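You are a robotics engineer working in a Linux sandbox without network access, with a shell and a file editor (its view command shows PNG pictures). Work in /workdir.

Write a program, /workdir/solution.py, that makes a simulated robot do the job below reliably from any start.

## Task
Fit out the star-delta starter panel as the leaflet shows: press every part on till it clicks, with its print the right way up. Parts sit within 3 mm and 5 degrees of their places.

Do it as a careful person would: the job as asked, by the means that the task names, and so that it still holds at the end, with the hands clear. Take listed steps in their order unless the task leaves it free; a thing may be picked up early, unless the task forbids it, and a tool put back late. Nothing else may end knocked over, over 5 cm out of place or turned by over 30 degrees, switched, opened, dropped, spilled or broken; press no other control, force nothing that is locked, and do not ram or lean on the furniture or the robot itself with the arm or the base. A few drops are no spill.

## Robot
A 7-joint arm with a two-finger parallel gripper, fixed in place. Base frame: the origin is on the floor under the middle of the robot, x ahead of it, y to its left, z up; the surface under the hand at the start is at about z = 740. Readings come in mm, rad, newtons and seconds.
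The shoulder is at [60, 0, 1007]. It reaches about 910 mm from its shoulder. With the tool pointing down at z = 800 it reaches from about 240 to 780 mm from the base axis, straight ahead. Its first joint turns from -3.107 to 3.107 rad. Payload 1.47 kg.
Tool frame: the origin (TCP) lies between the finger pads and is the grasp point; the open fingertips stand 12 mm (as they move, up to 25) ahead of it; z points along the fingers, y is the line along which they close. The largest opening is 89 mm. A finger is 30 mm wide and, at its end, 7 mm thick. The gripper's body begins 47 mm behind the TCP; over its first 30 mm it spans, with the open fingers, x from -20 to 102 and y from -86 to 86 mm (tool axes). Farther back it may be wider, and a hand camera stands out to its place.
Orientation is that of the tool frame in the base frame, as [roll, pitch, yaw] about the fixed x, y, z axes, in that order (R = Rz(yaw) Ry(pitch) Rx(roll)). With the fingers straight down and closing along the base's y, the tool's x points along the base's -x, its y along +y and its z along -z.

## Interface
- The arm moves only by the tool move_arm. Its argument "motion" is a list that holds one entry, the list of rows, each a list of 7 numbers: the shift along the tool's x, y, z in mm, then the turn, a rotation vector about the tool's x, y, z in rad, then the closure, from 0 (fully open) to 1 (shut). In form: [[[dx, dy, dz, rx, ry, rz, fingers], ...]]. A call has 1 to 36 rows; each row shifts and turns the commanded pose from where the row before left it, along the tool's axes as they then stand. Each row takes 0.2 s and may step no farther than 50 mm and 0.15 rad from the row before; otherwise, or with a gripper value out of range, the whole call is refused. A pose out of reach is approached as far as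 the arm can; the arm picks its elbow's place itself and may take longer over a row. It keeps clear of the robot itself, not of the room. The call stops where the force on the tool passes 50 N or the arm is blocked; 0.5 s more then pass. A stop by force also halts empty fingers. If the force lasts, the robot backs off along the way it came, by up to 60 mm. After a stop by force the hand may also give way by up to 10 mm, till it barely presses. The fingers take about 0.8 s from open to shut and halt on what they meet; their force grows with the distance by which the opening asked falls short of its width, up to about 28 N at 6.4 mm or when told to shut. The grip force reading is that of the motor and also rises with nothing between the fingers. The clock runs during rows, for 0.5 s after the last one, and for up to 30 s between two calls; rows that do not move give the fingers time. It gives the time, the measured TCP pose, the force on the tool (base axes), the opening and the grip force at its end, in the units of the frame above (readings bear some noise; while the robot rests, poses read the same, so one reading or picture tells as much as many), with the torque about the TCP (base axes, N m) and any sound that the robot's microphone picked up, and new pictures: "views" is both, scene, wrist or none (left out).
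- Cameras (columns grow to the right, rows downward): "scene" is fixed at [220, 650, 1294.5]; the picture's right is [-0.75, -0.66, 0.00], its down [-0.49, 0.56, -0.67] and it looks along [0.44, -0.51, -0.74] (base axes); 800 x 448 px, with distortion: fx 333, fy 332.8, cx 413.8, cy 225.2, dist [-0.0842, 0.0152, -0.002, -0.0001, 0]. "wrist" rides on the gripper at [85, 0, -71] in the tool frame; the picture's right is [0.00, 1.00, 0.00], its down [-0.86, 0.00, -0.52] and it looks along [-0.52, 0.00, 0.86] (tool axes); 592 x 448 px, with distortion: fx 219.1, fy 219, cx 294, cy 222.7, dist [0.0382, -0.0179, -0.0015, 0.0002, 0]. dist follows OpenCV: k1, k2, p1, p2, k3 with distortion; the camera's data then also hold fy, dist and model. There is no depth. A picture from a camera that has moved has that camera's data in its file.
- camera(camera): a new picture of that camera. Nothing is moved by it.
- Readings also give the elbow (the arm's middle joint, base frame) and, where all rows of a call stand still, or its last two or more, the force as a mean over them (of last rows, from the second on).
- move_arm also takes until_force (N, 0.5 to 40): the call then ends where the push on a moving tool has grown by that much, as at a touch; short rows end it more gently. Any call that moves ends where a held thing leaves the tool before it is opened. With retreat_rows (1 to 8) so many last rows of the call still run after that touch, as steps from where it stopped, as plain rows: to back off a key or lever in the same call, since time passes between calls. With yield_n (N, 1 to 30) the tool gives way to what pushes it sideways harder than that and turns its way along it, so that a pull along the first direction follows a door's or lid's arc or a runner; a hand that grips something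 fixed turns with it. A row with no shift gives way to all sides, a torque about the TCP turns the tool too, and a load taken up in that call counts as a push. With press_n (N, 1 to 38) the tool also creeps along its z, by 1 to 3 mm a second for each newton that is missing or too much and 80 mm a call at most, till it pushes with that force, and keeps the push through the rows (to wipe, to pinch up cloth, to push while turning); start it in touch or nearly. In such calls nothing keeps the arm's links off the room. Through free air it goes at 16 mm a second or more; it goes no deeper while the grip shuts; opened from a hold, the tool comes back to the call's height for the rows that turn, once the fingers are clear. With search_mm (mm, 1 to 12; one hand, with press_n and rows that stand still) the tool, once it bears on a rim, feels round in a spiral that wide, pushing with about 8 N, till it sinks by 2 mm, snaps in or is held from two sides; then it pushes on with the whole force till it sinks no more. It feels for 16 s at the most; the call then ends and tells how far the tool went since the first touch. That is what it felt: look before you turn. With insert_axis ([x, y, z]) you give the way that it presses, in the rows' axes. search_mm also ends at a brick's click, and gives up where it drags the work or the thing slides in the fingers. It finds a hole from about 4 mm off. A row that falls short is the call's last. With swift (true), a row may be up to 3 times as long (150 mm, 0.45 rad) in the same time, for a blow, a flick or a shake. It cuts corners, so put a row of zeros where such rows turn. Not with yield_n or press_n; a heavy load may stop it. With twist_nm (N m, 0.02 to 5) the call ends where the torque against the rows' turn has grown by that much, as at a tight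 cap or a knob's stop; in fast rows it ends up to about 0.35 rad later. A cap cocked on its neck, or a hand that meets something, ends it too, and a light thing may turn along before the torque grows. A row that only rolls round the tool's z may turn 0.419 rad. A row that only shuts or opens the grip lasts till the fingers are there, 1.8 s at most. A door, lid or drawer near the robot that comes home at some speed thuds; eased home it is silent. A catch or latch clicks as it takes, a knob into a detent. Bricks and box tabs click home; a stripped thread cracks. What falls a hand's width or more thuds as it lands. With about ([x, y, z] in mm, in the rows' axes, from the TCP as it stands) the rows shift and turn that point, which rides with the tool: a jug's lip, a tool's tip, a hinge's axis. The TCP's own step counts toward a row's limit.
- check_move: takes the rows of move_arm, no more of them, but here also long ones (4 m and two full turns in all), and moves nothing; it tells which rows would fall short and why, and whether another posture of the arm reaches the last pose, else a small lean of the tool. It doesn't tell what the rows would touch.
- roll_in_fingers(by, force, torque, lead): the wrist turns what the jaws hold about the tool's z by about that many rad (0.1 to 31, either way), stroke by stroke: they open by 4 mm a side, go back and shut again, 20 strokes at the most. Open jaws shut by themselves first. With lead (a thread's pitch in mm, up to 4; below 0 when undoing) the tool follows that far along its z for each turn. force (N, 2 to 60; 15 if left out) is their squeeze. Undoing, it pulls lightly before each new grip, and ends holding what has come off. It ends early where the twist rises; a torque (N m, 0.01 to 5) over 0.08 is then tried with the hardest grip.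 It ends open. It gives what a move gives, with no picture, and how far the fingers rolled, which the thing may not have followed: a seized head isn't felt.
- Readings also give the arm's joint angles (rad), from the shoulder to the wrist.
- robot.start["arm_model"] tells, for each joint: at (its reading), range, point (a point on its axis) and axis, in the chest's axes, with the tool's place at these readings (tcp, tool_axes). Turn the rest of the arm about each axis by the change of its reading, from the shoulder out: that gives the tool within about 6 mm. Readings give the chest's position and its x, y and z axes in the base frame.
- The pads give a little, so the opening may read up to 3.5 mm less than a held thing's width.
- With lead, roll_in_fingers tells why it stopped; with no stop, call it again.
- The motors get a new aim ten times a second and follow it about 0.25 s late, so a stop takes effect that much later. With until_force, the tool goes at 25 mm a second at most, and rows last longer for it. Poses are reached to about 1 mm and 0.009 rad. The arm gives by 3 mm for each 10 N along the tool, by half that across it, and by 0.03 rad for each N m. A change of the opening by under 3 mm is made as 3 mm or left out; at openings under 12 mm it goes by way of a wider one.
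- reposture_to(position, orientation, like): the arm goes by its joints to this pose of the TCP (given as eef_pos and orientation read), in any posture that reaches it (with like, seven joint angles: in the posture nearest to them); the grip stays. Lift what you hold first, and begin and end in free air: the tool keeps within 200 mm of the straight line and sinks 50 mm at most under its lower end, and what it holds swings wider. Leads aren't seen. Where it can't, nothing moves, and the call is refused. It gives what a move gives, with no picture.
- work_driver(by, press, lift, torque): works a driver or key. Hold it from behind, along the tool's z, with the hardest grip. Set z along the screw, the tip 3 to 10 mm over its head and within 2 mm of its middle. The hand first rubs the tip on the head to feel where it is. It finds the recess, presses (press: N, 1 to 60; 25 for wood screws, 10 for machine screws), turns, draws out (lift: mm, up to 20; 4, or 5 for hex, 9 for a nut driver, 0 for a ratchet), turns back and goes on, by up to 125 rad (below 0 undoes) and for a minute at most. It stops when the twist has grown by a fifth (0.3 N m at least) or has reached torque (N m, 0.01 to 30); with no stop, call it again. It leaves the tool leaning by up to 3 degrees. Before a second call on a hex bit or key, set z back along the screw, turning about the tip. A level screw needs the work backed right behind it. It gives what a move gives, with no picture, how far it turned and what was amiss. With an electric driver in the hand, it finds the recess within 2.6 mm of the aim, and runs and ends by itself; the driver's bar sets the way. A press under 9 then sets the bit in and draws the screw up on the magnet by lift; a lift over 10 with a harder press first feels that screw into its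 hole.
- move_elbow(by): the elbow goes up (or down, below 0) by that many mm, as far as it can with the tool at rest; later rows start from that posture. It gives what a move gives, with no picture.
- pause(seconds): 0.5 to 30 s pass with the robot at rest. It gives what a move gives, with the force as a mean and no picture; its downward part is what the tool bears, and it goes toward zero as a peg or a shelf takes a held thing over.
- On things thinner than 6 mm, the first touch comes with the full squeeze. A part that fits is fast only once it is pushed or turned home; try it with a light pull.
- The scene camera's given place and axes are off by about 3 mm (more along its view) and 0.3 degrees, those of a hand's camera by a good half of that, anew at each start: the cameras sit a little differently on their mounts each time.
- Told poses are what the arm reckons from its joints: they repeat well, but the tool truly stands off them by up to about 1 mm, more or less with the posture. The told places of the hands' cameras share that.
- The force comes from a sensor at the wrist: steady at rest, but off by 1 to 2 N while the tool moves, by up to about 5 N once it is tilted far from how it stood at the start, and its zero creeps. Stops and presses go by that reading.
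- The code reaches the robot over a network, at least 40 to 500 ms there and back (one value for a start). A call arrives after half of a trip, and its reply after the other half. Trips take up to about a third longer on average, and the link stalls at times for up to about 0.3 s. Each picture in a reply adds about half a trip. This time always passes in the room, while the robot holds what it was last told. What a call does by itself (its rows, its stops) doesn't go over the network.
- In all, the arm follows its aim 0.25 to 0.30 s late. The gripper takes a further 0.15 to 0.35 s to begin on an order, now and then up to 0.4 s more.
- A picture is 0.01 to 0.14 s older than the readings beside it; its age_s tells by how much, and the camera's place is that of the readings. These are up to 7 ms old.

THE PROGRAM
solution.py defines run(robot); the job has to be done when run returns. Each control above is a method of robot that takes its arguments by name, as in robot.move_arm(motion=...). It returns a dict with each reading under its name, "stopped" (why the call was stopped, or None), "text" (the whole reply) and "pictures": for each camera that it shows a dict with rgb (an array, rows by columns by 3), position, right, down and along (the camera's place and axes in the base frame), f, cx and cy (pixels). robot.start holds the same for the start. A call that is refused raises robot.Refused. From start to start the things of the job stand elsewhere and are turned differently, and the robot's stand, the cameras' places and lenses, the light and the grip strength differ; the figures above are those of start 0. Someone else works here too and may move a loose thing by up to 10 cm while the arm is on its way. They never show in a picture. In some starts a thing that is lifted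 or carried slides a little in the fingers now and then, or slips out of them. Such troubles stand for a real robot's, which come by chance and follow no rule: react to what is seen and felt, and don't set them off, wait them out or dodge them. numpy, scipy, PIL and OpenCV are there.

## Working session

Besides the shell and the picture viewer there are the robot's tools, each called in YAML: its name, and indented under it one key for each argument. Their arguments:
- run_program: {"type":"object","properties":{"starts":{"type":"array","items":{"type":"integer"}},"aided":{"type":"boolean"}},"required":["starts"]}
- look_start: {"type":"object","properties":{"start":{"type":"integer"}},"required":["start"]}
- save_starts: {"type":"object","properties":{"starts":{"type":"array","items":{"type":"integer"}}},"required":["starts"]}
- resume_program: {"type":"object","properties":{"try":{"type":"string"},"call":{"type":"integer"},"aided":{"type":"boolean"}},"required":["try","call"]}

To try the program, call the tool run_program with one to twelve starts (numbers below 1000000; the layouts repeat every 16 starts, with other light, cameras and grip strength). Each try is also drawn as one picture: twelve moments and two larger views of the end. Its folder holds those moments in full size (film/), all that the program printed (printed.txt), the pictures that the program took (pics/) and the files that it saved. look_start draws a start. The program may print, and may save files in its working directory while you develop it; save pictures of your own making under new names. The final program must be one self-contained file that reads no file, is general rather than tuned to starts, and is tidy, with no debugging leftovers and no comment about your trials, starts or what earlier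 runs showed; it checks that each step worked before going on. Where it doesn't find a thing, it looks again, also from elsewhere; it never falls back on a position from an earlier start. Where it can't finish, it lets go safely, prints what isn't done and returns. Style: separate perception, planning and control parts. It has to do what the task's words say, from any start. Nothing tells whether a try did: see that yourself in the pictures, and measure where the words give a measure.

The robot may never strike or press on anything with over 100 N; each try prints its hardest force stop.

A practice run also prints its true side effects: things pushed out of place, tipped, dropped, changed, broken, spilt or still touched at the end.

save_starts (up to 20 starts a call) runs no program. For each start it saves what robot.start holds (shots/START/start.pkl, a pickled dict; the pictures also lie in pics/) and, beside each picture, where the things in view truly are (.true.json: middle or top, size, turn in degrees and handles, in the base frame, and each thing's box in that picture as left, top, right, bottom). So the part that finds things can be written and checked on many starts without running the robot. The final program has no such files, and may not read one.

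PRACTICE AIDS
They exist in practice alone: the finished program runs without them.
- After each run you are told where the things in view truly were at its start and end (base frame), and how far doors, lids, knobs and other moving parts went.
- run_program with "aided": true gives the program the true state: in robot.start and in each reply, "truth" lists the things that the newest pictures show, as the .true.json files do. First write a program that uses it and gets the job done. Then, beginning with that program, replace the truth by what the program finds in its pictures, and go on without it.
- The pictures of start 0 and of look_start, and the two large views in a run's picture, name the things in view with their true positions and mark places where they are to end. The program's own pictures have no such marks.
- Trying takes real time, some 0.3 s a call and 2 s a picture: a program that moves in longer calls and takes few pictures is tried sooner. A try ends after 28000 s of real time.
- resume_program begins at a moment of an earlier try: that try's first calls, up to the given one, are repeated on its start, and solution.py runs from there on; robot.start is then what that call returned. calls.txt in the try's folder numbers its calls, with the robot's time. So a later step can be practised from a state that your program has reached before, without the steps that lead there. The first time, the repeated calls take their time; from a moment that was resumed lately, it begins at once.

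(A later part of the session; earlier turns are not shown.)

```bash
cd /workdir && cat src/26_print.py src/28_state.py src/40_chain.py src/42_room.py src/44_grasps.py
```

```text
# ======================================================================
# Perception: which way up a print is
# ======================================================================

def print_score(lettering, frame, view):
    """From about 1 where a print stands as the pose has it, to -1 where it is upside down; 0 if it is hidden."""
    shown = view.shows(carry(frame, lettering.points), 1)
    shown &= shown[::-1]
    if shown.mean() < 0.7:
        return 0.0
    offsets = mesh(*[np.arange(-1.2, 1.3, 0.4)] * 2, (0,))
    colours = view.colours(view.project(carry(frame, lettering.points[shown] + offsets[:, None])))
    seen, tones = np.sqrt(np.maximum(colours @ (0.6, 0.4, 0), 0)), lettering.tones[shown]
    seen, tones = unit(seen - seen.mean(1, keepdims=True)), unit(tones - tones.mean())
    return float(((seen @ tones).max() - (seen @ tones[::-1]).max()) / (1 - tones @ tones[::-1]))


# ======================================================================
# Perception: what is known of the bench
# ======================================================================

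# How far a pose may be off, as shifts and turns: for a part that may lean on something,
# for the panel as the hand camera sees it, and along the tool's axes for a part in the fingers.
LEANING = np.array([3.0, 3.0, 2.0, 0.06, 0.06, 0.1])
AS_SEEN = np.array([2.0, 2.0, 1.0, 0.003, 0.003, 0.006])
HELD_FIRM = np.array([2.0, 0.5, 0.4, 0.003, 0.004, 0.005])
HELD_LOOSE = np.array([4.0, 0.5, 4.0, 0.003, 0.1, 0.005])
HALF_TURN = turn(Z * np.pi)


class Scene:
    def __init__(self):
        self.mount, self.gain = np.eye(4), np.ones(3)
        self.bench, self.leaflet = None, []
        self.panel = Thing("panel", panel_shape(), berth=1.0)
        self.parts = list_parts(self.panel)

    @property
    def loose(self):
        return [part for part in self.parts if part.pose is not None and not part.mounted]

    @property
    def lost(self):
        return [part for part in self.parts if part.pose is None]

    def obstacles(self, without=None):
        return [thing for thing in (self.panel, *self.leaflet, *self.parts)
                if thing.pose is not None and thing is not without]

    def background(self, without=None):
        return [self.bench, *self.obstacles(without)]

    def view(self, picture, tool, opening):
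        view = View(picture, tool, opening, self.mount, self.gain)
        self.gain = view.gain
        return view

    def find_fixtures(self, views):
        """Finds the bench, the panel and the leaflet. Tells whether they were seen."""
        self.bench = find_bench(views)
        if self.bench is None:
            return False
        for view in views:
            view.expect([self.bench])
        self.panel.pose = find_panel(self.panel.shape, views)
        if self.panel.pose is None:
            return False
        self.calibrate(views, views)
        if fit_edges(self.panel.shape, self.panel.pose, views)[1] < 0.65:
            self.panel.pose = None
            return False
        self.leaflet = find_leaflet(self.panel, views)
        return True

    def calibrate(self, panel_views, views):
        self.mount = fit_mount(self.panel, panel_views, self.mount)
        for view in views:
            view.set_mount(self.mount)
            view.expect([self.bench, self.panel])

    def find_lost(self, views):
        while self.lost and find_parts(self.lost, self.background(), views):
            pass

    def review(self, view, point):
        """Fits the loose parts round a point anew, and forgets those that are no longer there."""
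        for part in sorted(self.loose, key=lambda part: np.linalg.norm(part.middle - point)):
            if np.linalg.norm(part.middle - point) > 190:
                break
            view.expect(self.background(without=part))
            if shown_share(part.shape, part.pose, view) < 0.5:
                continue
            frame, share = max((fit_edges(part.shape, start, [view], reaches=(3, 2, 2))
                                for start in (part.pose, climb(part.shape, part.pose, [view], 3)[0])),
                               key=lambda fit: fit[1])
            if self.panel.shape.distance(carry(inverse(self.panel.pose) @ frame, part.shape.face_point)).min() < 1:
                frame, share = fit_edges(part.shape, frame, [view], LEANING, reaches=(3, 2, 2))
            if share < 0.25 or likeness(part.shape, frame, view) < 0.3:
                part.forget()
            else:
                part.pose = frame

    def in_hand(self, view, part, grip):
        """The tool's pose in the frame of the part that it holds, and how well that fits the picture."""
        view.expect([])
        frame, axes = view.tool @ inverse(grip), view.tool[:3, :3]
        firm = fit_edges(part.shape, frame, [view], HELD_FIRM, axes, (3, 2, 2))
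        slides = [view.tool @ shift(x, 0, z) @ turn(Y * angle) @ inverse(grip) for x, z, angle
                  in mesh(np.arange(-12, 13, 3), np.arange(-6, 19, 3), np.radians(np.arange(-24, 25, 6)))]
        start = slides[likeness(part.shape, np.array(slides), view).argmax()]
        loose = max((fit_edges(part.shape, each, [view], HELD_LOOSE, axes, (4, 3, 2, 2)) for each in (frame, start)),
                    key=lambda fit: fit[1])
        frame, share = loose if loose[1] > firm[1] + 0.06 else firm
        return inverse(frame) @ view.tool, share

    def host_as_seen(self, view, part):
        """The pose of a part's host in this picture, so that errors of the arm and the camera drop out."""
        view.expect([other for other in self.parts if other.pose is not None])
        frame, _ = fit_edges(self.panel.shape, self.panel.pose, [view], AS_SEEN, reaches=(3, 2, 2))
        return frame @ inverse(self.panel.pose) @ part.host.pose


# ======================================================================
# Planning: the arm's kinematics
# ======================================================================

class Chain:
    """The arm's joints. Everything works on stacks of postures."""

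    LIMIT_MARGIN = 0.1

    def __init__(self, start):
        model = start["arm_model"]
        chest = pose(np.array(start["chest axes"], float).T, start["chest position"])
        self.zero = np.array(model["at"], float)
        self.low, self.high = np.array(model["range"], float).T
        self.points = carry(chest, np.array(model["point"], float))
        self.axes = unit(np.array(model["axis"], float) @ chest[:3, :3].T)
        tool_axes = Rotation.from_matrix(np.array(model["tool_axes"], float).T).as_matrix()
        self.tool = chest @ pose(tool_axes, model["tcp"])
        self.screws = np.zeros((7, 4, 4))
        for screw, axis, point in zip(self.screws, self.axes, self.points):
            screw[:3, :3] = np.cross(np.eye(3), axis)
            screw[:3, 3] = np.cross(point, axis)
        self.squares = self.screws @ self.screws

    def place(self, joints):
        """Tool poses, and the joints' points and axes."""
        angles = (joints - self.zero)[..., None, None]
        links = np.eye(4) + np.sin(angles) * self.screws + (1 - np.cos(angles)) * self.squares
        for index in range(1, 7):
            links[:, index] = links[:, index - 1] @ links[:, index]
        turns = links[..., :3, :3]
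        points = (turns @ self.points[..., None])[..., 0] + links[..., :3, 3]
        return links[:, 6] @ self.tool, points, (turns @ self.axes[..., None])[..., 0]

    def solve(self, goals, joints, rounds):
        """The postures that the least joint motion leads to, and whether they meet the goals."""
        for index in range(rounds + 1):
            tools, points, axes = self.place(joints)
            twist = goals[:, :3, :3] @ tools[:, :3, :3].transpose(0, 2, 1)
            error = np.hstack([(goals - tools)[:, :3, 3] / 300, Rotation.from_matrix(twist).as_rotvec()])
            met = np.abs(error).max(1) < 1.5e-3
            if met.all() or index == rounds:
                return joints, met
            slopes = np.concatenate([np.cross(axes, tools[:, None, :3, 3] - points) / 300, axes], 2)
            normal = slopes.transpose(0, 2, 1) @ slopes + 1e-3 * np.eye(6)
            change = (slopes @ np.linalg.solve(normal, error[..., None]))[..., 0]
            change *= np.minimum(1, 0.4 / (np.abs(change).max(1, keepdims=True) + 1e-9))
            joints = np.clip(joints + change, self.low + self.LIMIT_MARGIN, self.high - self.LIMIT_MARGIN)

    def plain_postures(self, goals):
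        """Postures with the elbow up, and whether they meet the goals."""
        bearing = bearing_of(goals[:, :3, 3] - 200 * goals[:, :3, 2])
        seeds = np.tile([0, 0.3, 0, 1.6, 0, 1.2, 0.0], (len(goals), 1))
        seeds[:, 0] = bearing
        seeds[:, 6] = np.clip(wrapped(bearing - np.arctan2(-goals[:, 0, 1], goals[:, 1, 1]) - np.pi), -2.9, 2.9)
        return self.solve(goals, seeds, 30)


# ======================================================================
# Planning: clearance
# ======================================================================

AMPLE = 12.0
ROBOT_FOOT = Thing("robot's foot", Shape([box(WHITE, 130, 130, (0, 340))], edge_step=200),
                   shift(*SHOULDER[:2], BENCH_Z), 15)


def box_gaps(offsets, axes, halves, other_axes, other_halves):
    """The gaps between pairs of boxes, by the best separating plane; below zero where they overlap."""
    crossed = np.cross(axes[:, :, None], other_axes[:, None] + 1e-4).reshape(-1, 9, 3)
    normals = np.concatenate([axes, other_axes, unit(crossed)], 1)
    extent = sum(np.abs(normals @ rows.transpose(0, 2, 1)) @ sizes[..., None]
                 for rows, sizes in ((axes, halves), (other_axes, other_halves)))
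    return (np.abs(normals @ offsets[..., None]) - extent).max(1)[:, 0]


class Room:
    """Things to keep clear of, as boxes that are grown by the things' berths."""

    def __init__(self, things):
        self.middles = np.concatenate([carry(thing.pose, thing.shape.boxes.mean(1)) for thing in things])
        self.axes = np.array([thing.pose[:3, :3].T for thing in things for _ in thing.shape.boxes])
        self.halves = np.concatenate([(thing.shape.solid_high - thing.shape.solid_low) / 2 + thing.berth
                                      for thing in things])

    def distances(self, points):
        """From each point to each box."""
        levels = (self.axes @ self.middles[..., None]).ravel()
        local = np.abs(np.float32(points) @ np.float32(self.axes.reshape(-1, 3).T) - np.float32(levels))
        outside = np.maximum(local - np.float32(self.halves.ravel()), 0) ** 2
        return np.sqrt(outside[..., 0::3] + outside[..., 1::3] + outside[..., 2::3])

    def clearance(self, frames, boxes, enough=AMPLE):
        """For each pose of a body made of boxes: its gap to the room, if less than enough."""
        halves = (boxes[:, 1] - boxes[:, 0]) / 2
        axes = frames[:, :3, :3].transpose(0, 2, 1)
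        middles = boxes.mean(1) @ axes + frames[:, None, :3, 3]
        frame, own, other = np.nonzero(self.distances(middles) < enough + np.linalg.norm(halves, axis=1)[:, None])
        gaps = np.full(len(frames), enough, float)
        if len(frame):
            np.minimum.at(gaps, frame, box_gaps(middles[frame, own] - self.middles[other], axes[frame],
                                                halves[own], self.axes[other], self.halves[other]))
        return gaps

    def arm_clearance(self, tools, joint_points):
        """For each posture: the gap from the wrist and the forearm to the room and the bench."""
        elbows, wrists = joint_points[:, 3], joint_points[:, 5]
        balls = np.stack([tools[:, :3, 3] - back * tools[:, :3, 2] for back in (195, 245)]
                         + [wrists + share * (elbows - wrists) for share in np.linspace(0, 1, 6)], 1)
        radii = np.array([46, 50, 62, 62, 62, 62, 66, 70])
        return (np.minimum(self.distances(balls).min(2), balls[..., 2] - BENCH_Z) - radii).min(1)


def bottoms(frames, boxes):
    """For each pose of a body made of boxes: the height of its lowest corner."""
    ups = frames[:, 2, :3]
    lowest = ups @ boxes.mean(1).T - np.abs(ups) @ (boxes[:, 1] - boxes[:, 0]).T / 2
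    return lowest.min(1) + frames[:, 2, 3]


# ======================================================================
# Planning: ways to hold a part
# ======================================================================

FINGER_PLAY = 6.0
WIDEST_HOLD = 81.0
MOST_TILT = np.radians(62)
TIP_CLEARANCE = 2.0
WEIGHT_PER_VOLUME = 1.7e-5
PAD_FRICTION = 40.0


@dataclass
class Grasps:
    """Holds with one width and one direction: tool poses in the part's frame, and how poor each is."""
    frames: np.ndarray
    width: float
    costs: np.ndarray

    @property
    def opening(self):
        return min(self.width + 2 * FINGER_PLAY, FULL_OPENING)

    def only(self, chosen):
        return Grasps(self.frames[chosen], self.width, self.costs[chosen])


def mounting_grasps(part):
    """From straight above, in the middle or with the pads aside to miss a close neighbour."""
    height = part.tip_height + 0.7 + tip_reach(part.width)
    for heading in (0, np.pi):
        frames = np.array([pointing_down((aside, 0, height), heading) for aside in (0, 8.5, -8.5)])
        yield Grasps(frames, part.width, np.array([0.0, 0.3, 0.3]))


def pad_grasps(shape, axis, rotation):
    """All holds of a shape with the tool so turned in its frame that the fingers close along an axis."""
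    step = 2.0
    points, enter, leave = shape.columns(axis, step)
    xs, zs = points @ rotation[:, 0], points @ rotation[:, 2]
    middles = np.arange(xs.min(), xs.max(), step)[:, None]
    tips = np.arange(zs.min() + 6, zs.min() + 54, step)[:, None]
    pad_x, pad_z = np.abs(xs - middles) < PAD_HALF_WIDTH - 1.5, (zs < tips - 1) & (zs > tips - PAD_LENGTH + 3)
    near_x, near_z = np.abs(xs - middles) < PAD_HALF_WIDTH + 3.5, zs < tips + 3.5
    for low, high in np.unique(np.c_[enter, leave], axis=0):
        face = np.float64((enter == low) & (leave == high))
        wider = np.float64((enter < low) | (leave > high))
        count, sum_x, sum_z, squares = ((pad_x * face * term) @ pad_z.T for term in (1, xs, zs, xs ** 2 + zs ** 2))
        across, deep = np.nonzero((count * step ** 2 >= 60) & ((near_x * wider) @ near_z.T == 0))
        if high - low > WIDEST_HOLD or len(across) == 0:
            continue
        count, sum_x, sum_z, squares = (term[across, deep] for term in (count, sum_x, sum_z, squares))
        touch = np.c_[sum_x, sum_z] / count[:, None]
        spread = np.sqrt(squares / count - (touch ** 2).sum(1))
        lever = np.linalg.norm(touch - shape.centroid @ rotation[:, [0, 2]], axis=1)
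        twist = WEIGHT_PER_VOLUME * shape.volumes.sum() * lever / (PAD_FRICTION * spread)
        costs = 2.5 * twist + 8 / np.sqrt(count * step ** 2) + 0.03 * max(0.0, high - low - 70) + 0.4 * (axis == 2)
        frames = np.tile(pose(rotation), (len(costs), 1, 1))
        frames[:, :3, 3] = (middles[across] * rotation[:, 0] + (tips[deep] - tip_reach(high - low)) * rotation[:, 2]
                            + (low + high) / 2 * np.eye(3)[axis])
        yield Grasps(frames, float(high - low), costs)


def moving_grasps(shape, ups):
    """Holds that leave the hand clear of the bench while the shape rests with any of these directions up."""
    ups = np.array(ups)
    for axis in np.flatnonzero(np.abs(ups).max(0) < 0.5):
        closing, first = np.eye(3)[axis], np.eye(3)[axis - 1]
        for angle, side in itertools.product(np.radians(np.arange(0, 360, 10)), (1, -1)):
            ahead = turn(closing * angle)[:3, :3] @ first
            tilts = np.arccos(np.clip(-ups @ ahead, -1, 1))
            if tilts.max() > MOST_TILT:
                continue
            rotation = np.column_stack([np.cross(side * closing, ahead), side * closing, ahead])
            for grasps in pad_grasps(shape, axis, rotation):
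                rests = [resting(shape, facing_up(up), (0, 0)) for up in ups]
                heights = [bottoms(rest @ grasps.frames, hand_boxes(grasps.width)) for rest in rests]
                grasps.costs += 0.3 * ((tilts / MOST_TILT) ** 4).sum()
                grasps = thinned(grasps.only(np.min(heights, 0) > BENCH_Z + TIP_CLEARANCE))
                if len(grasps.costs):
                    yield grasps


def skewed(families, shape, up, angle):
    """The holds turned about the upward direction, so that the pads take the shape by two corners."""
    for grasps in families:
        frames = shift(*2 * up) @ turned_about(grasps.frames, shape.middle, up * angle)
        closing = frames[0, :3, 1]
        span = shape.corners @ closing
        frames[:, :3, 3] += np.outer((span.min() + span.max()) / 2 - frames[:, :3, 3] @ closing, closing)
        if np.ptp(span) < WIDEST_HOLD:
            yield Grasps(frames, round(float(np.ptp(span)), 1), grasps.costs)


def facing_up(direction):
    """The shortest turn that brings a direction upward."""
    return Rotation.align_vectors([Z], [direction])[0].as_matrix()


def thinned(grasps, spacing=6.0):
    """The best hold of each small cell."""
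    order = np.argsort(grasps.costs)
    _, firsts = np.unique(np.floor(grasps.frames[order, :3, 3] / spacing), axis=0, return_index=True)
    return grasps.only(order[firsts])
```

```bash
cd /workdir && cat src/46_planner.py src/48_lookouts.py src/60_arm.py src/70_fitter.py
```

```text
# ======================================================================
# Planning: where to take a part, where to put it, and the way there
# ======================================================================

HOVER = 85.0
LONGEST_STRETCH = 644.0
JOINT_MARGINS = np.array([0.2, 0.15, 0.2, 0.12, 0.2, 0.15, 0.2])
TRAVEL_CLEARANCE = 20.0
WORKING_RADII = (290.0, 660.0)
# The directions of a part that may end upward when it is put down, best first.
RESTS = ([Z], [X, -X], [Y, -Y, -Z])
# Detours: by how much the hand rises first, and how far it is then drawn in toward the robot.
DETOURS = ((0, 0), (30, 0), (60, 0), (100, 0), (150, 0), (100, 0.35), (100, 0.7), (150, 1))


@dataclass
class Hold:
    """A part, the tool's pose in its frame, and its direction that is to be up when it is put down."""
    part: Part
    frame: np.ndarray
    width: float
    opening: float
    up: np.ndarray = None
    keep_off: np.ndarray = None
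    mounts: bool = False

    @property
    def square(self):
        """Whether the pads lie flat on two faces."""
        return np.abs(self.frame[:3, 1]).max() > 0.99

    @property
    def for_mounting(self):
        """Whether the fingers come from the part's top, as they have to for pressing it on."""
        return (self.frame[2, 2] < -np.cos(0.1) and abs(self.frame[1, 1]) > 0.9
                and abs(self.width - self.part.width) < 1
                and abs(self.frame[2, 3] - tip_reach(self.width) - self.part.tip_height) < 6)

    @property
    def boxes(self):
        """The hand with the part in it, in the tool frame."""
        corners = np.array([carry(inverse(self.frame), mesh(*corners.T)) for corners in self.part.shape.boxes])
        return np.concatenate([hand_boxes(self.width), np.stack([corners.min(1), corners.max(1)], 1)])


def crowding(gaps):
    return np.where(gaps < 0, np.inf, 0.9 * (1 - np.maximum(gaps, 0) / AMPLE) ** 2)


class Planner:
    def __init__(self, chain, scene):
        self.chain, self.scene = chain, scene
        self.failures = []

    def room(self, without=None):
        return Room([ROBOT_FOOT, *self.scene.obstacles(without)])

    def future(self, without):
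        """The other parts as they will stand on the panel."""
        return [Thing(part.name, part.shape, part.place) for part in self.scene.parts
                if part is not without and part.host is self.scene.panel]

    def shun(self, tool):
        """Notes a tool pose at which something went wrong, so that others are preferred."""
        self.failures.append(tool)

    def strain(self, tools, room):
        """How awkward it is for the arm to come straight down to each pose; endless where it can't."""
        above, met = self.chain.plain_postures(raised(tools, HOVER))
        joints, also_met = self.chain.solve(tools, above, 10)
        costs, able = np.zeros(len(tools)), met & also_met & (np.abs(joints - above).max(1) < 0.7)
        for postures in (above, joints):
            places, points, _ = self.chain.place(postures)
            margin = (np.minimum(postures - self.chain.low, self.chain.high - postures) - JOINT_MARGINS).min(1)
            stretch = np.linalg.norm(points[:, 5] - SHOULDER, axis=1)
            gaps = room.arm_clearance(places, points)
            able &= (margin > 0) & (stretch < LONGEST_STRETCH) & (gaps > 5)
            costs += (0.4 * np.maximum(0.5 - margin, 0) + np.maximum(stretch - 610, 0) / 120
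                      + np.maximum(35 - gaps, 0) / 100 + 0.1 * np.abs(postures[:, 2]))
        for failure in self.failures:
            costs += ((np.linalg.norm((tools - failure)[:, :3, 3], axis=1) < 30)
                      & ((tools * failure)[:, :3, :3].sum((1, 2)) > 2.8))
        return np.where(able, costs, np.inf)

    @staticmethod
    def hand_costs(tools, hold, room):
        """How crowded the hand is at each pose, both open and shut."""
        return crowding(np.minimum(*(room.clearance(tools, hand_boxes(gap)) for gap in (hold.width, hold.opening))))

    def picks(self, part, place, families, room):
        """The best hold of each family that the arm can take on the part at a place, as (cost, hold), best first."""
        itself = Room([Thing("", part.shape, place, 0)])
        found = []
        for grasps in families:
            tools = place @ grasps.frames
            costs = grasps.costs + self.hand_costs(tools, grasps, room)
            costs[itself.clearance(tools, hand_boxes(grasps.opening), 3) < 1.5] = np.inf
            costs[bottoms(tools, hand_boxes(grasps.width)) < BENCH_Z + 1] = np.inf
            if np.isfinite(costs.min()):
                found.append((costs.min(), Hold(part, grasps.frames[costs.argmin()], grasps.width, grasps.opening)))
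        if not found:
            return []
        strains = self.strain(np.array([place @ hold.frame for _, hold in found]), room)
        return sorted(((cost + strain, hold) for (cost, hold), strain in zip(found, strains) if np.isfinite(strain)),
                      key=lambda pick: pick[0])

    def seat_grasps(self, part, room):
        """The mounting holds, with the costs that they have at the part's seat."""
        for grasps in mounting_grasps(part):
            tools = part.place @ grasps.frames
            gaps = np.minimum(*(room.clearance(tools, hand_boxes(gap)) for gap in (grasps.width, grasps.opening)))
            grasps.costs += 0.2 * crowding(gaps) + self.strain(tools, room)
            yield grasps

    def next_picks(self, part, place, room):
        """The picks that get on with a part at a place: to mount it if it stands, else to stand it up."""
        if place[2, 2] > 0.98:
            return self.picks(part, place, self.seat_grasps(part, room), room)
        return self.picks(part, place, moving_grasps(part.shape, [place[2, :3], Z]), room)

    def free_spots(self, near, room, count=24):
        """Roomy places on the bench, those near a point first."""
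        bench = self.scene.bench
        points = carry(bench.pose, mesh(*(spaced(60 - half, half - 60, 20) for half in bench.shape.most[:2]), (5,)))
        points = points[(radius_of(points) > WORKING_RADII[0]) & (radius_of(points) < WORKING_RADII[1])]
        merit = np.minimum(room.distances(points).min(1), 85) - 0.04 * np.linalg.norm(points - near, axis=1)
        spots = []
        while len(spots) < count and np.isfinite(merit.max()):
            spots.append(points[merit.argmax()])
            merit[np.linalg.norm(points - spots[-1], axis=1) < 35] = -np.inf
        return spots

    def put(self, hold):
        """The cost of the best place to put a held part down, and that place.

        A part that is moved out of its turn keeps off a point, and off the room that the other parts will need.
        """
        part, rotation = hold.part, facing_up(hold.up)
        room = self.room(without=part)
        spots = self.free_spots(part.middle, room)
        if hold.keep_off is not None:
            room = Room([ROBOT_FOOT, *self.scene.obstacles(part), *self.future(part)])
            spots = [spot for spot in self.free_spots(part.middle, room, 40)
                     if np.linalg.norm(spot - hold.keep_off) > 140]
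        turns = [turn(Z * angle)[:3, :3] @ rotation for angle in np.radians(np.arange(0, 360, 22.5))]
        places = np.array([resting(part.shape, each, spot) for spot in spots for each in turns]).reshape(-1, 4, 4)
        tools = places @ hold.frame
        way = np.linalg.norm(places[:, :3, 3] - part.middle, axis=1)
        way += np.linalg.norm(places[:, :3, 3] - self.scene.panel.pose[:3, 3], axis=1)
        costs = (self.hand_costs(tools, hold, room) + way / 1500
                 + crowding((room.clearance(places, part.shape.boxes, 3 * AMPLE + 4) - 4) / 3))
        costs[bottoms(tools, hand_boxes(hold.width)) < BENCH_Z - 1] = np.inf
        order = np.argsort(costs)[:min(80, np.isfinite(costs).sum())]
        if len(order) == 0:
            return np.inf, None
        costs = costs[order] + self.strain(tools[order], room)
        for index in np.argsort(costs)[:min(8, np.isfinite(costs).sum())]:
            if hold.up[2] < -0.5 or self.next_picks(part, places[order[index]], room):
                return costs[index], places[order[index]]
        return np.inf, None

    def hold_to_move(self, part, keep_off=None):
        """A hold by which the part can be stood up, or else be brought to a better place."""
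        room, now = self.room(without=part), part.pose[2, :3]
        same = np.round(now) if np.abs(now).max() > 0.98 else None
        tiers = [[(up, moving_grasps(part.shape, [now, up])) for up in ups] for ups in RESTS]
        if same is not None:
            tiers.append([(same, skewed(moving_grasps(part.shape, [now]), part.shape, now, angle))
                          for angle in (0.3, -0.3)])
        for tier in tiers:
            plans = []
            for up, families in tier:
                for cost, hold in self.picks(part, part.pose, families, room):
                    if len(plans) >= 3 or plans and cost + 0.4 > min(total for total, _ in plans):
                        break
                    hold.up, hold.keep_off = up, keep_off
                    put_cost, place = self.put(hold)
                    if place is not None:
                        plans.append((cost + put_cost, hold))
            if plans:
                return min(plans, key=lambda plan: plan[0])[1]
        return None

    def next_hold(self, part):
        """The hold that gets on with a part: to mount it, to move it, or to move a neighbour out of its way."""
        for _, hold in self.next_picks(part, part.pose, self.room(without=part)) if part.upright else []:
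            hold.up, hold.mounts = Z, True
            return hold
        neighbours = sorted((other for other in self.scene.loose if other is not part),
                            key=lambda other: np.linalg.norm(other.middle - part.middle))
        holds = itertools.chain([self.hold_to_move(part)],
                                (self.hold_to_move(other, part.middle) for other in neighbours[:3]))
        return next((hold for hold in holds if hold is not None), None)

    def would_be_cut_off(self, part):
        """Whether the hand could no longer get at a part once the panel is full."""
        room = Room([ROBOT_FOOT, self.scene.panel, *self.future(part)])
        return not (self.next_picks(part, part.pose, room)
                    or self.picks(part, part.pose, moving_grasps(part.shape, [part.pose[2, :3]]), room))

    def is_clear(self, hold):
        tool = (hold.part.pose @ hold.frame)[None]
        return (np.isfinite(self.hand_costs(tool, hold, self.room(without=hold.part))[0])
                and bottoms(tool, hand_boxes(hold.width))[0] > BENCH_Z + 0.5)

    def route(self, joints, goal, boxes, room):
        """Tool poses that lead from a posture to a goal, and the posture to be taken there."""
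        end, met = self.chain.plain_postures(goal[None])
        if not met[0]:
            return None
        ends = np.array([joints, end[0]])
        tools = self.chain.place(ends)[0]
        hubs = np.array([[0, -0.25, 0, 1.75, 0, 1.6, 0.0]] * 2)
        hubs[:, 0], hubs[:, 6] = bearing_of(tools[:, :3, 3]), ends[:, 6]
        options = []
        for lift, share in DETOURS:
            tops = self.chain.solve(raised(tools, lift), ends, 12)[0]
            inner = tops + share * (hubs - tops)
            places, points, _ = self.chain.place(self._postures([tops[0], *inner, tops[1]], 0.5))
            gap = min(room.clearance(places, boxes, TRAVEL_CLEARANCE).min(), room.arm_clearance(places, points).min(),
                      bottoms(places, boxes).min() - BENCH_Z)
            options.append((gap, [ends[0], tops[0], *inner, tops[1], ends[1]]))
            if gap >= TRAVEL_CLEARANCE:
                break
        gap, knots = max(options, key=lambda option: option[0])
        return ([*self.chain.place(self._postures(knots, 1))[0][1:-1], goal], end[0]) if gap > 0 else None

    def _postures(self, knots, rows):
        """Postures on straight lines through the knots, about so many rows of motion apart."""
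        fine = np.concatenate([np.linspace(*pair, 16) for pair in itertools.pairwise(knots)])
        tools = self.chain.place(fine)[0]
        steps = [max(np.linalg.norm((first - second)[:3, 3]) / 40, turn_angle(first, second) / 0.125)
                 for first, second in itertools.pairwise(tools)]
        lengths = np.r_[0, np.cumsum(steps)]
        marks = np.linspace(0, lengths[-1], int(lengths[-1] / rows) + 2)
        return np.column_stack([np.interp(marks, lengths, column) for column in fine.T])


# ======================================================================
# Planning: where to look from
# ======================================================================

def survey_poses(round_index, side):
    """Two arcs of tool poses high over the bench, begun on the left (1) or right (-1). Each round differs."""
    bearings = side * np.radians(np.arange(90, -91, -30) + (0, 15, -12)[round_index % 3])
    inner, outer = (((400, 0.0), (560, 0.49)), ((320, -0.1), (620, 0.55)), ((450, -0.2), (520, 0.7)))[round_index % 3]
    return [pointing_down((SHOULDER[0] + radius * np.cos(bearing), radius * np.sin(bearing), BENCH_Z + 300),
                          bearing, tilt)
            for (radius, tilt), arc in ((inner, bearings), (outer, bearings[::-1])) for bearing in arc]


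def panel_lookouts(panel):
    """Tool poses over the panel, turned both ways as for mounting."""
    return [panel.pose @ pointing_down((x, y, 170), heading)
            for heading, places in ((0, ((-70, -50), (50, 30))), (np.pi, ((70, -50), (-50, 30)))) for x, y in places]


def lookouts(point):
    """Tool poses from which the camera sees the bench round a point, from three sides."""
    bearing = bearing_of(point)
    radius = np.clip(radius_of(point), 330, 620)
    middle = (SHOULDER[0] + radius * np.cos(bearing), radius * np.sin(bearing), BENCH_Z + 230)
    return [pointing_down(middle, bearing + side, tilt) for side, tilt in ((-1.3, 0.1), (0, 0.3), (1.3, 0.1))]


# ======================================================================
# Control: the arm
# ======================================================================

ROWS_PER_CALL = 36


class Arm:
    """The robot, commanded by tool poses in the base frame."""

    def __init__(self, robot):
        self.robot = robot
        self.opening = FULL_OPENING
        self.clicks = 0
        self._read(robot.start)
        self.aim = self.tool

    def _read(self, reply):
        self.reply = reply
        self.tool = pose(Rotation.from_euler("xyz", reply["orientation"]).as_matrix(), reply["eef_pos"])
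        self.joints = np.array(reply["joint angles"], float)
        self.gap = float(reply["finger_gap"])
        sounds = [line for line in reply.get("text", "").splitlines() if line.startswith("heard")]
        self.clicks += any(word in line for line in sounds for word in ("snap", "click"))

    def _row(self, start, end):
        step = inverse(start) @ end
        return [*map(float, step[:3, 3]), *map(float, turn_vector(step)), 1 - self.opening / FULL_OPENING]

    def move(self, goals, step=48.0, rest=0, views=None, **options):
        """Goes straight from pose to pose, then rests for some rows. Tells whether it got to the last pose."""
        poses = [self.aim]
        for goal in goals:
            poses += between(poses[-1], goal, step, 0.145)
        poses += poses[-1:] * rest
        rows = [self._row(*pair) for pair in itertools.pairwise(poses)]
        for first in range(0, len(rows), ROWS_PER_CALL):
            last = min(first + ROWS_PER_CALL, len(rows))
            if views and last == len(rows):
                options["views"] = views
            self._read(self.robot.move_arm(motion=[rows[first:last]], **options))
            self.aim = poses[last]
            if self.reply["stopped"] or "out of reach" in self.reply["text"]:
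                self.aim = self.tool
                return False
        if rest >= 2:
            self.aim = blend(self.aim, self.tool, 1.0 if "press_n" in options else 0.4)
        return True

    def set_opening(self, opening):
        self.opening = float(opening)
        self.move([], rest=1)

    def swing(self, goal, joints):
        """Goes by the joints to a pose and posture. Tells whether it got there."""
        orientation = Rotation.from_matrix(goal[:3, :3]).as_euler("xyz")
        try:
            self._read(self.robot.reposture_to(position=goal[:3, 3].tolist(), orientation=orientation.tolist(),
                                               like=joints.tolist()))
        except self.robot.Refused:
            return False
        self.aim = self.tool
        return not self.reply["stopped"]

    def picture(self):
        """The hand camera's picture with the arm at rest."""
        if "wrist" not in self.reply.get("pictures", {}):
            self.move([], rest=1, views="wrist")
        return self.reply["pictures"]["wrist"]


# ======================================================================
# Control: the job
# ======================================================================

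MOVES_PER_PART = 12
LOW_HOVER = 18.0


class Mishap(Exception):
    """A step did not go as planned."""


class Fitter:
    def __init__(self, robot):
        self.arm = Arm(robot)
        self.scene = Scene()
        self.planner = Planner(Chain(robot.start), self.scene)
        self.hold = None

    # ---- looking

    def look(self):
        picture = self.arm.picture()
        return self.scene.view(picture, self.arm.tool, self.arm.gap)

    def look_from(self, tools):
        views = []
        for tool in tools:
            try:
                self.travel(tool)
            except Mishap:
                continue
            views.append(self.look())
        return views

    def survey(self, round_index):
        return self.look_from(survey_poses(round_index, 1 if self.arm.tool[1, 3] > 0 else -1))

    def take_stock(self):
        """Finds the panel and the parts. Tells whether the panel was found."""
        for round_index in range(3):
            views = self.survey(round_index)
            if self.scene.find_fixtures(views):
                close = self.look_from(panel_lookouts(self.scene.panel))
                self.scene.calibrate(views_of(self.scene.panel.pose[:3, 3], views) + close, views + close)
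                self.scene.find_lost(views + close)
                return True
        return False

    def search(self, wanted):
        """Looks for lost parts where they were last seen, and for the wanted one all over the bench."""
        for part in self.scene.lost:
            if part.pose is None and part.last_seen is not None:
                self.scene.find_lost(self.look_from(lookouts(part.last_seen)))
                part.last_seen = None
        for round_index in (1, 2, 0):
            if wanted.pose is None:
                self.scene.find_lost(self.survey(round_index))

    # ---- moving

    def travel(self, goal):
        """Brings the tool to a pose through free air, and takes a picture there."""
        arm, hold = self.arm, self.hold
        boxes = hold.boxes if hold else np.concatenate([hand_boxes(arm.opening), hand_boxes(round(arm.gap))])
        route = self.planner.route(arm.joints, goal, boxes, self.planner.room(without=hold and hold.part))
        if route is None:
            raise Mishap("no free way")
        poses, joints = route
        arrived = arm.move(poses, rest=2, views="wrist")
        self.check_hold()
        if arm.reply["stopped"]:
            raise Mishap("the arm was stopped")
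        if (not arrived or np.abs(arm.joints - joints).max() > 0.35) and not arm.swing(goal, joints) and not arrived:
            raise Mishap("out of reach")
        self.check_hold()

    def rise(self, height):
        self.arm.move([raised(self.arm.aim, height)], step=30)
        self.check_hold()

    def lower(self, goal, force, step=5.0):
        """Goes gently to a pose, till the tool meets a force. Gives the height by which it stayed above the pose."""
        self.arm.move([goal], step=step, rest=1, until_force=force)
        self.check_hold()
        return self.arm.tool[2, 3] - goal[2, 3]

    def check_hold(self):
        if self.hold and self.arm.gap < 0.55 * self.hold.width:
            part, self.hold = self.hold.part, None
            part.pose = self.arm.tool @ shift(z=20)
            part.forget()
            raise Mishap(f"the {part.name} slipped out")

    def let_go(self):
        hold, self.hold = self.hold, None
        self.arm.set_opening(hold.opening)

    # ---- handling

    def pick(self, part):
        """Takes the part, or one that is in its way. Tells whether the hold is one for mounting."""
        hold = self.planner.next_hold(part)
        if hold is None:
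            self.scene.review(self.look_from(lookouts(part.middle)[1:2])[0], part.middle)
            raise Mishap(f"no way to take the {part.name}")
        self.take(hold)

    def take(self, hold):
        arm, part = self.arm, hold.part
        planned = part.pose @ hold.frame
        arm.opening = hold.opening
        try:
            self.travel(raised(planned, HOVER))
        except Mishap:
            self.planner.shun(planned)
            raise
        view, lost = self.look(), len(self.scene.lost)
        self.scene.review(view, part.middle)
        if len(self.scene.lost) > lost:
            raise Mishap("something has been moved")
        part.print_votes = 0.0
        if hold.mounts:
            self.read_print(hold, view)
        tool = part.pose @ hold.frame
        if np.linalg.norm((tool - planned)[:3, 3]) > 12 or turn_angle(tool, planned) > 0.2 \
                or not self.planner.is_clear(hold):
            raise Mishap(f"the {part.name} lies otherwise than it seemed")
        arm.move([raised(tool, HOVER - 20)])
        if self.lower(tool, 8) < 2.5:
            arm.set_opening(0)
            if abs(arm.gap - hold.width) < (3.5 if hold.square else 0.3 * hold.width):
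                self.hold = hold
                self.rise(40)
                return
            arm.set_opening(hold.opening)
        self.planner.shun(tool)
        self.rise(HOVER)
        raise Mishap(f"the fingers missed the {part.name}")

    def read_print(self, hold, view):
        """Adds what a picture tells of the print. Tells whether the part is the other way round than thought."""
        part = hold.part
        part.print_votes += print_score(part, part.pose, view)
        if part.print_votes >= 0:
            return False
        part.pose, hold.frame, part.print_votes = part.pose @ HALF_TURN, HALF_TURN @ hold.frame, -part.print_votes
        return True

    def measure_hold(self):
        """Takes a picture and finds in it how the part sits in the fingers."""
        view, hold = self.look(), self.hold
        if hold.square:
            hold.frame, _ = self.scene.in_hand(view, hold.part, hold.frame)
        hold.part.pose = view.tool @ inverse(hold.frame)
        return view

    def set_down(self):
        hold = self.hold
        _, place = self.planner.put(hold)
        if place is None:
            raise Mishap(f"no room for the {hold.part.name}")
        try:
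            self.travel(raised(place @ hold.frame, 45))
            self.measure_hold()
            tool = place @ hold.frame
            self.arm.move([raised(tool, 25)])
            if self.lower(raised(tool, 6), 5) > 3 or self.lower(raised(tool, -4), 2.5, 1.5) > 9:
                self.rise(60)
                raise Mishap(f"something is under the {hold.part.name}")
        except Mishap:
            self.planner.shun(place @ hold.frame)
            raise
        hold.part.pose = place
        self.let_go()
        self.rise(60)

    def line_up(self):
        """Looks at the held part and its seat together, and gives the tool's pose at the seat."""
        view = self.measure_hold()
        part = self.hold.part
        turned = self.read_print(self.hold, view)
        return self.scene.host_as_seen(view, part) @ part.seat @ self.hold.frame, turned

    def insert(self):
        arm, hold, part = self.arm, self.hold, self.hold.part
        self.travel(raised(part.place @ hold.frame, HOVER - 15))
        tool, turned = self.line_up()
        if turned:
            return
        for attempt in range(4):
            if not hold.for_mounting:
                break
            arm.move([raised(tool, HOVER - 25)])
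            arm.move([raised(tool, LOW_HOVER)], step=5, rest=2, until_force=6, views="wrist")
            self.check_hold()
            tool, turned = self.line_up()
            if turned:
                self.rise(HOVER)
                return
            arm.move([raised(tool, LOW_HOVER - 4)], rest=2)
            if self.press_home(tool, search=attempt >= 2):
                part.pose, part.mounted, part.berth = part.place, True, 0.3
                self.let_go()
                self.rise(HOVER)
                return
            arm.move([raised(tool, LOW_HOVER)], step=8)
            self.check_hold()
        self.rise(HOVER)
        hold.mounts = False

    def press_home(self, tool, search):
        """Presses the held part down to its seat. Tells whether it clicked."""
        arm, clicks = self.arm, self.arm.clicks
        self.lower(raised(tool, -3), 4, 2.5)
        for force in (14, 26, 38, 38):
            if arm.clicks > clicks:
                return True
            options = {"search_mm": 3} if search and force == 14 else {}
            arm.move([], rest=6, press_n=force, **options)
            self.check_hold()
            if arm.tool[2, 3] - tool[2, 3] > 6:
                break
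        return arm.clicks > clicks

    # ---- the steps

    def step(self, part):
        """Does one thing toward mounting a part."""
        if self.hold is None:
            self.search(part)
            if part.pose is not None:
                self.pick(part)
        if self.hold and self.hold.mounts:
            self.insert()
        elif self.hold:
            self.set_down()

    def fit_out(self):
        if not self.take_stock():
            return
        for part in self.scene.loose:
            if self.planner.would_be_cut_off(part) and (hold := self.planner.hold_to_move(part, part.middle)):
                try:
                    self.take(hold)
                    self.set_down()
                except Mishap as mishap:
                    print(mishap)
        for part in self.scene.parts:
            for _ in range(MOVES_PER_PART):
                if part.mounted:
                    break
                try:
                    self.step(part)
                except Mishap as mishap:
                    print(mishap)
        self.survey(0)


def run(robot):
    fitter = Fitter(robot)
    fitter.fit_out()
    missing = [part.name for part in fitter.scene.parts if not part.mounted]
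    print("Not mounted: " + ", ".join(missing) if missing else "All parts are mounted.")
```

```bash
cd /workdir && cat dev/tail.py dev/run.py dev/env.py dev/sub.py dev/fake.py dev/pl1.py dev/ex7.py dev/presslog.py dev/i9.py
```

```text
# ---------------- DEV TAIL (logging only) ----------------
import pickle as _pk, time as _tm, traceback as _tb, builtins as _bi, os as _os
np.set_printoptions(precision=2,suppress=True,linewidth=200)
class _G: f=None; n=0; t=0; ev=[]; T0=0
def _log(*a): _bi.print(f'#{_G.n} {_G.t:.0f}s',*a,file=_G.f,flush=True)
def print(*a):
    _log('PRINT',*a)
    if str(a[0]).startswith(('All','Not')): _bi.print(*a)
def _six(T): return np.r_[T[:3,3],np.degrees(turn_vector(T))]
class _Rob:
    def __init__(s,r):
        s.r=r; s.start=r.start; s.Refused=r.Refused; s.out=open('replies.pkl','wb'); _pk.dump(('start',{},r.start),s.out)
    def __getattr__(s,name):
        def call(**k):
            try: r=getattr(s.r,name)(**k)
            except s.r.Refused as e: _log('REFUSED',name,e); _pk.dump((name,k,str(e)),s.out); s.out.flush(); raise
            _G.n+=1; _G.t=r.get('time_s',_G.t); q=dict(r); q['n']=_G.n; q['pictures']={c:{a:b for a,b in p.items() if a!='rgb'} for c,p in r.get('pictures',{}).items()}
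            _pk.dump((name,k,q),s.out); s.out.flush()
            keys=('time_s','eef_pos','orientation','ft_force','mean force','moment','finger_gap','grasp_force','joint angles','elbow','chest','joints allow','picture','wrist','scene')
            ex=[l[:110] for l in r['text'].split('\n') if l and not l.startswith(keys)]
            _log('   ',name[:4],len(k.get('motion',[[]])[0]),{a:b for a,b in k.items() if a in('until_force','press_n','search_mm')} or '',r.get('eef_pos'),'F',r.get('ft_force'),'g',r.get('finger_gap'),*ex)
            return r
        return call
def _wrap(cls,name,before=None,after=None):
    f=getattr(cls,name)
    def g(s,*a,**k):
        b=before(s,*a,**k) if before else None; r=f(s,*a,**k)
        if after: after(s,b,r,*a,**k)
        return r
    setattr(cls,name,g)
_tilt=lambda T:int(round(np.degrees(np.arccos(np.clip(-T[2,2],-1,1)))))
def _ev(*a): _G.ev.append((_G.n,*a)); _pk.dump(_G.ev,open('events.pkl','wb'))
_wrap(Fitter,'take',lambda s,h:_log('TAKE',h.part.name,'MOUNT' if h.mounts else f'up{h.up}','w',h.width,'axis',np.abs(h.frame[:3,1]).argmax(),'tilt',_tilt(h.part.pose@h.frame),'at',h.part.middle.round()))
_wrap(Fitter,'set_down',lambda s:_log('SETDOWN',s.hold.part.name))
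_wrap(Fitter,'insert',lambda s:_log('INSERT',s.hold.part.name))
_wrap(Fitter,'press_home',None,lambda s,b,r,tool,*a,**k:(_log('PRESSED',r,'off',(inverse(s.scene.panel.pose)[:3,:3]@(s.arm.tool-tool)[:3,3])),_ev('pressed',r,tool,s.arm.tool)))
_wrap(Fitter,'take_stock',None,lambda s,b,r:(_log('STOCK mount',_six(s.scene.mount),'panel',_six(s.scene.panel.pose),'lost',[p.name for p in s.scene.lost]),_ev('stock',s.scene.mount,s.scene.panel.pose,[p.pose for p in s.scene.parts])))
_wrap(Scene,'find_lost',lambda s,v:list(s.lost),lambda s,b,r,v:len(b)<9 and _log('FIND',[(p.name,None if p.pose is None else (p.middle.round().tolist(),p.pose[2,:3].round(1).tolist())) for p in b]))
def _rv(s,b,r,view,point):
    o=[]
    for p,T in b:
        if p.pose is None: o.append(p.name+' GONE')
        elif p.pose is not T and (np.linalg.norm(carry(T,p.shape.middle)-point)<1 or np.linalg.norm((p.pose-T)[:3,3])>3): o.append(f'{p.name} d{(p.middle-carry(T,p.shape.middle)).round(1)} {np.degrees(turn_angle(T,p.pose)):.1f}deg')
    _log('REVIEW',*o); _ev('review',point,[p.pose for p in s.parts])
_wrap(Scene,'review',lambda s,v,p:[(q,q.pose) for q in s.loose],_rv)
_wrap(Scene,'in_hand',None,lambda s,b,r,view,part,grip:(_log('INHAND',_six(grip.T[:3,:3].T@np.eye(3,4)[:3]) if 0 else _six(inverse(r[0])@grip),'share %.2f'%r[1]),_ev('inhand',s.parts.index(part),grip,r[0])))
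_wrap(Scene,'host_as_seen',None,lambda s,b,r,view,part:(_log('HOST',_six(inverse(part.place)@r@part.seat)),_ev('host',s.parts.index(part),r)))
_ps=print_score
def print_score(part,frame,view):
    r=_ps(part,frame,view)
    if part.print_height: _log('INK',part.name,round(r,2)); _ev('ink',part.name,frame,r)
    return r
_run=run
def run(robot):
    _G.f=open('log.txt','w'); _G.T0=_tm.time()
    try: _run(_Rob(robot))
    except Exception: _log(_tb.format_exc()); _bi.print(_tb.format_exc()[-600:])
    _log('END real %.0f cpu %.0f'%(_tm.time()-_G.T0,_tm.process_time()))
exec(open('/workdir/dev/env.py').read())
from PIL import Image
import os
class Run:
    def __init__(s,name):
        s.d='/workdir/runs/'+name; s.L={}; f=open(s.d+'/replies.pkl','rb')
        while True:
            try: n,k,r=pickle.load(f)
            except Exception: break
            if isinstance(r,dict): s.L[r.get('n',0)]=(n,k,r)
        s.ev=pickle.load(open(s.d+'/events.pkl','rb'))
        st=[e for e in s.ev if e[1]=='stock'][0]; s.mount,s.panel=st[2],st[3]; s.poses=st[4]
        s.pics=sorted(f for f in os.listdir(s.d+'/pics') if f.endswith('wrist.png'))
        ns=[n for n in sorted(s.L) if n and 'wrist' in s.L[n][2].get('pictures',{})]
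        s.pics=[p for p in s.pics if not p.startswith('000')]
        s.file=dict(zip(ns,s.pics)); s.gain=None
    def view(s,n):
        r=s.L[n][2]; p=dict(r['pictures']['wrist']); p['rgb']=np.array(Image.open(s.d+'/pics/'+s.file[n]).convert('RGB'))
        if s.gain is None:
            s.gain=np.ones(3); s.gain=s.view(sorted(s.file)[2]).gain
        return View(p,toolof(r),r['finger_gap'],s.mount,s.gain)
    def events(s,kind): return [(e[0],*e[2:]) for e in s.ev if e[1]==kind]
PARTS=Scene().parts
import glob,pickle,time,sys
for _f in sorted(glob.glob('/workdir/src/*.py')): exec(compile(open(_f).read(),_f,'exec'))
exec(open('/workdir/dev/data.py').read())
np.set_printoptions(precision=2,suppress=True,linewidth=170)
def toolof(r): return pose(Rotation.from_euler('xyz',r['orientation']).as_matrix(),r['eef_pos'])
def mkviews(L,mount=np.eye(4)):
    out=[];g=np.ones(3)
    for r in L: out.append(View(r['pictures']['wrist'],toolof(r),r['finger_gap'],mount,g)); g=out[-1].gain
    return out
def draw(v,things,k=1,mask=False):
    im=np.clip(255*(v.rgb*v.gain/255)**.8,0,255).astype(np.uint8)[...,::-1].copy()
    if mask: im[v.hand_depth<5000,2]=160
    im=cv2.resize(im,None,fx=k,fy=k,interpolation=cv2.INTER_CUBIC)
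    for t in things:
        p,o=outline(t.shape,t.pose,v)
        for q in (v.project(p)+.5)*k-.5: cv2.circle(im,(int(q[0]*8),int(q[1]*8)),5,(255,0,255),-1,cv2.LINE_AA,3)
    return im
def grid(ims,n):
    ims=list(ims)+[ims[0]*0]*(-len(ims)%n); return np.vstack([np.hstack(ims[i:i+n]) for i in range(0,len(ims),n)])
def crop(v,t,n=230,show=True):
    c=carry(t.pose,t.shape.middle); u=v.project(c); s=t.shape.radius*v.lens[0,0]/max(v.distances(c),20)*1.25; k=n/(2*s)
    M=np.array([[k,0,n/2-k*u[0]],[0,k,n/2-k*u[1]]]); im=cv2.warpAffine(np.clip(255*(v.rgb*v.gain/255)**.8,0,255).astype(np.uint8)[...,::-1],M,(n,n),flags=cv2.INTER_CUBIC)
    if show:
        for q in v.project(outline(t.shape,t.pose,v)[0])@M[:,:2].T+M[:,2]: cv2.circle(im,(int(q[0]*8),int(q[1]*8)),7,(255,0,255),-1,cv2.LINE_AA,3)
    return im
class TT:
    def __init__(s,shape,pose): s.shape=shape; s.pose=pose
def sub(f,a,b,n=1):
    f='/workdir/src/'+[x for x in __import__('os').listdir('/workdir/src') if x.startswith(f)][0]
    s=open(f).read(); assert a in s,(f,a); open(f,'w').write(s.replace(a,b,n))
# crude smoke test: kinematic fake robot that replays survey pictures
exec(open('/workdir/dev/env.py').read())
st,L=survey(int(sys.argv[1])); sc=Scene(); V=[sc.view(r['pictures']['wrist'],toolof(r),r['finger_gap']) for r in L]; t=time.time()
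print(sc.find_fixtures(V),time.time()-t); sc.find_lost(V); print([p.name for p in sc.lost],time.time()-t)
pl=Planner(Chain(st),sc); q=np.array(st['joint angles'])
for T in survey_poses(0,1)+panel_lookouts(sc.panel)+survey_poses(1,1)+survey_poses(2,1)+[T for p in sc.loose for T in lookouts(p.middle)]:
    r=pl.route(q,T,hand_boxes(89),pl.room()); print(len(r[0]) if r else 'X',end=' '); q=r[1] if r else q
t=time.time(); sc.review(V[3],sc.parts[0].middle); print(time.time()-t,[p.name for p in sc.lost])
p=sc.parts[7]; print(print_score(p,p.pose,views_of(p.middle+40*Z,V)[0])); t=time.time(); print(sc.in_hand(V[3],p,next(mounting_grasps(p)).frames[0]),time.time()-t); print(sc.host_as_seen(V[3],p))
exec(open('/workdir/dev/env.py').read())
R=pickle.load(open('/workdir/dev/fix.pkl','rb'))
ab=['Y','G','R','B','eL','eR','D16','C2','tb','main','dl','st','ovl','rb','rel','tim','aux']
class Sc:
    loose=property(lambda s:[p for p in s.parts if not p.mounted])
    def obstacles(s,without=None): return [s.panel,*s.leaflet,*[p for p in s.parts if p.pose is not None and p is not without]]
def load(s):
    bs,bp,pp,m,lp=R[s]; lf,P=pickle.load(open(f'/workdir/dev/parts{s}.pkl','rb')); sc=Sc(); sc.panel=Thing('p',panel_shape(),pp,1.0); sc.parts=list_parts(sc.panel)
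    sc.bench=Thing('b',Shape([box(MAT,*bs[:2],(-30,0))],edge_step=200),bp); sc.leaflet=[Thing('l',LEAFLET_SHEET,lf,4),Thing('f',LEAFLET_FOOT,lf@inverse(LEAFLET_LEAN),2)]
    for p,T in zip(sc.parts,P): p.pose=T
    if P[-1] is None: sc.parts[-1].pose=shift(231,66,740)@turn(Z*.5)
    return sc
tilt=lambda T:int(round(np.degrees(np.arccos(-T[2,2]))))
if __name__=='__main__':
  st,_=survey(0); ch=Chain(st)
  for s in [int(a) for a in sys.argv[1:]] or range(16):
    sc=load(s); pl=Planner(ch,sc); q=np.array(st['joint angles']); out=[]; t0=time.time(); rows=0; n=0
    def go(T,boxes,room):
        global q,rows
        r=pl.route(q,T,boxes,room)
        if r is None: out.append('NOROUTE'); q=ch.plain_postures(T[None])[0][0]
        else: q=r[1]; rows+=len(r[0])
    def do(h,m):
        global n
        p=h.part; go(raised(p.pose@h.frame,HOVER),hand_boxes(h.opening),pl.room()); n+=1
        T=p.place if m else pl.put(h)[1]
        if not m: out[-1]+=f"[{ab[sc.parts.index(p)]+' ' if h.keep_off is not None else ''}{'xyz'[np.abs(h.frame[:3,1]).argmax()]}{'' if h.square else '~'}{h.width:.0f} {tilt(p.pose@h.frame)}>{tilt(T@h.frame)}]"
        go(raised(T@h.frame,HOVER),h.boxes,pl.room(p)); p.pose=T
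    out.append('')
    for p in sc.parts:
        if pl.would_be_cut_off(p):
            h=pl.hold_to_move(p,p.middle)
            if h is None: out.append('EARLYFAIL '+p.name)
            else: do(h,False)
    for a,p in zip(ab,sc.parts):
        out.append(a+':')
        for k in range(5):
            h=pl.next_hold(p)
            if h is None: out.append('FAIL'); break
            m=h.part is p and h.for_mounting and h.keep_off is None and np.isfinite(pl.strain((p.pose@h.frame)[None],pl.room(p))[0]); do(h,m)
            if m: break
        else: out.append('LOOP')
        p.pose=p.place; p.berth=.3; p.mounted=True
    print(s,round(time.time()-t0),'s',n,'moves',rows,'rows',' '.join(o for o in out if o.count('[')!=1 and not o.endswith(':') or o.startswith('[')),flush=True)

def run(robot):
    arm=Arm(robot); arm.opening=0.0; t0=arm.tool.copy()
    def show(tag):
        r=arm.reply; print(tag,np.round((arm.tool-t0)[:3,3],1),np.degrees(turn_vector(arm.tool@inverse(t0))).round(2),r['ft_force'],r['moment'],arm.clicks,r['time_s'],(r['stopped'] or '')[:60],[l[:150] for l in r['text'].split('\n') if l.startswith(('gave','search','felt','the tool'))])
    arm.move([raised(arm.aim,-17)],step=2.5,rest=1,until_force=4); show('touch')
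    for f,y in ((8,1),(8,1),(14,1),(22,2),(30,2),(38,2)):
        arm.move([],rest=8,press_n=f,yield_n=y); show(f'press {f} {y}')
        if arm.clicks: break
    print(arm.reply['text'][-400:])
import pickle,sys
def load(d):
    L=[];f=open(d+'/replies.pkl','rb')
    while True:
        try: L.append(pickle.load(f))
        except EOFError: return L
if __name__=='__main__':
  for d in sys.argv[1:]:
    L=load(d)
    for i,(n,k,r) in enumerate(L):
        if isinstance(r,dict) and ('press_n' in k or k.get('until_force')==4):
            print(r['n'],'%.1f'%(r['time_s']-L[i-1][2]['time_s']),{a:b for a,b in k.items() if a!='motion'},r['eef_pos'],r['ft_force'],r['moment'],'SNAP' if 'snap' in r['text'] else '',(r['stopped'] or '')[:30])
exec(open('/workdir/dev/run.py').read())
R=Run('009_start0'); S=Scene(); S.panel.pose=R.panel; S.mount=R.mount
S.bench=find_bench([R.view(n) for n in sorted(R.file)[:14]]); rng=np.random.default_rng(0)
FIRM=np.array([1.5,.5,.5,.003,.005,.004]); LOOSE=np.array([4,4,.5,.003,.005,.1])
mounted=set(); last=None; ims=[]
six=lambda T:np.r_[T[[0,2],3],np.degrees(turn_vector(T))[1]].round(1)
for e in R.ev:
    n=e[0]
    if e[1]=='pressed' and e[2]: mounted.add(last)
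    if e[1]!='inhand' or 430<n<505: continue
    i,g0,g1=e[2:]; last=i; p=S.parts[i]
    if i==14: g0=turn(-Z*np.pi/2)@g0
    for k in mounted: S.parts[k].pose=S.parts[k].place
    v=R.view(n); v.expect([S.parts[k] for k in mounted]); axes=v.tool[:3,:3]@np.array([X,Z,-Y]).T; F=v.tool@inverse(g0)
    T0,sh=fit_edges(p.shape,F,[v],FIRM,axes,(3,2,2)); m0=merit(p.shape,T0,sh,[v])
    t=time.time(); T,m=fit_widely(p.shape,F,[v],axes,14,.45,LOOSE); t=time.time()-t; o=[]
    for k in range(5):
        d=rng.uniform(-1,1,3)*(8,8,.3); P=v.tool@shift(d[0],0,d[1])@turn(Y*d[2])@inverse(v.tool)@T; T2,m2=fit_widely(p.shape,P,[v],axes,14,.45,LOOSE)
        er=np.abs(carry(T2,p.shape.corners)-carry(T,p.shape.corners)).max()
        if er>2: o.append('%.1f(%.2f)'%(er,m2))
    print(n,p.name[:9],'sh %.2f firm %.2f loose %.2f'%(shown_share(p.shape,F,v),m0,m),six(inverse(v.tool)@T@g0),*o)
    ims.append(crop(v,TT(p.shape,T),165)); cv2.putText(ims[-1],str(n),(2,12),0,.45,(0,255,255))
cv2.imwrite('v/a.png',grid(ims,8))
```

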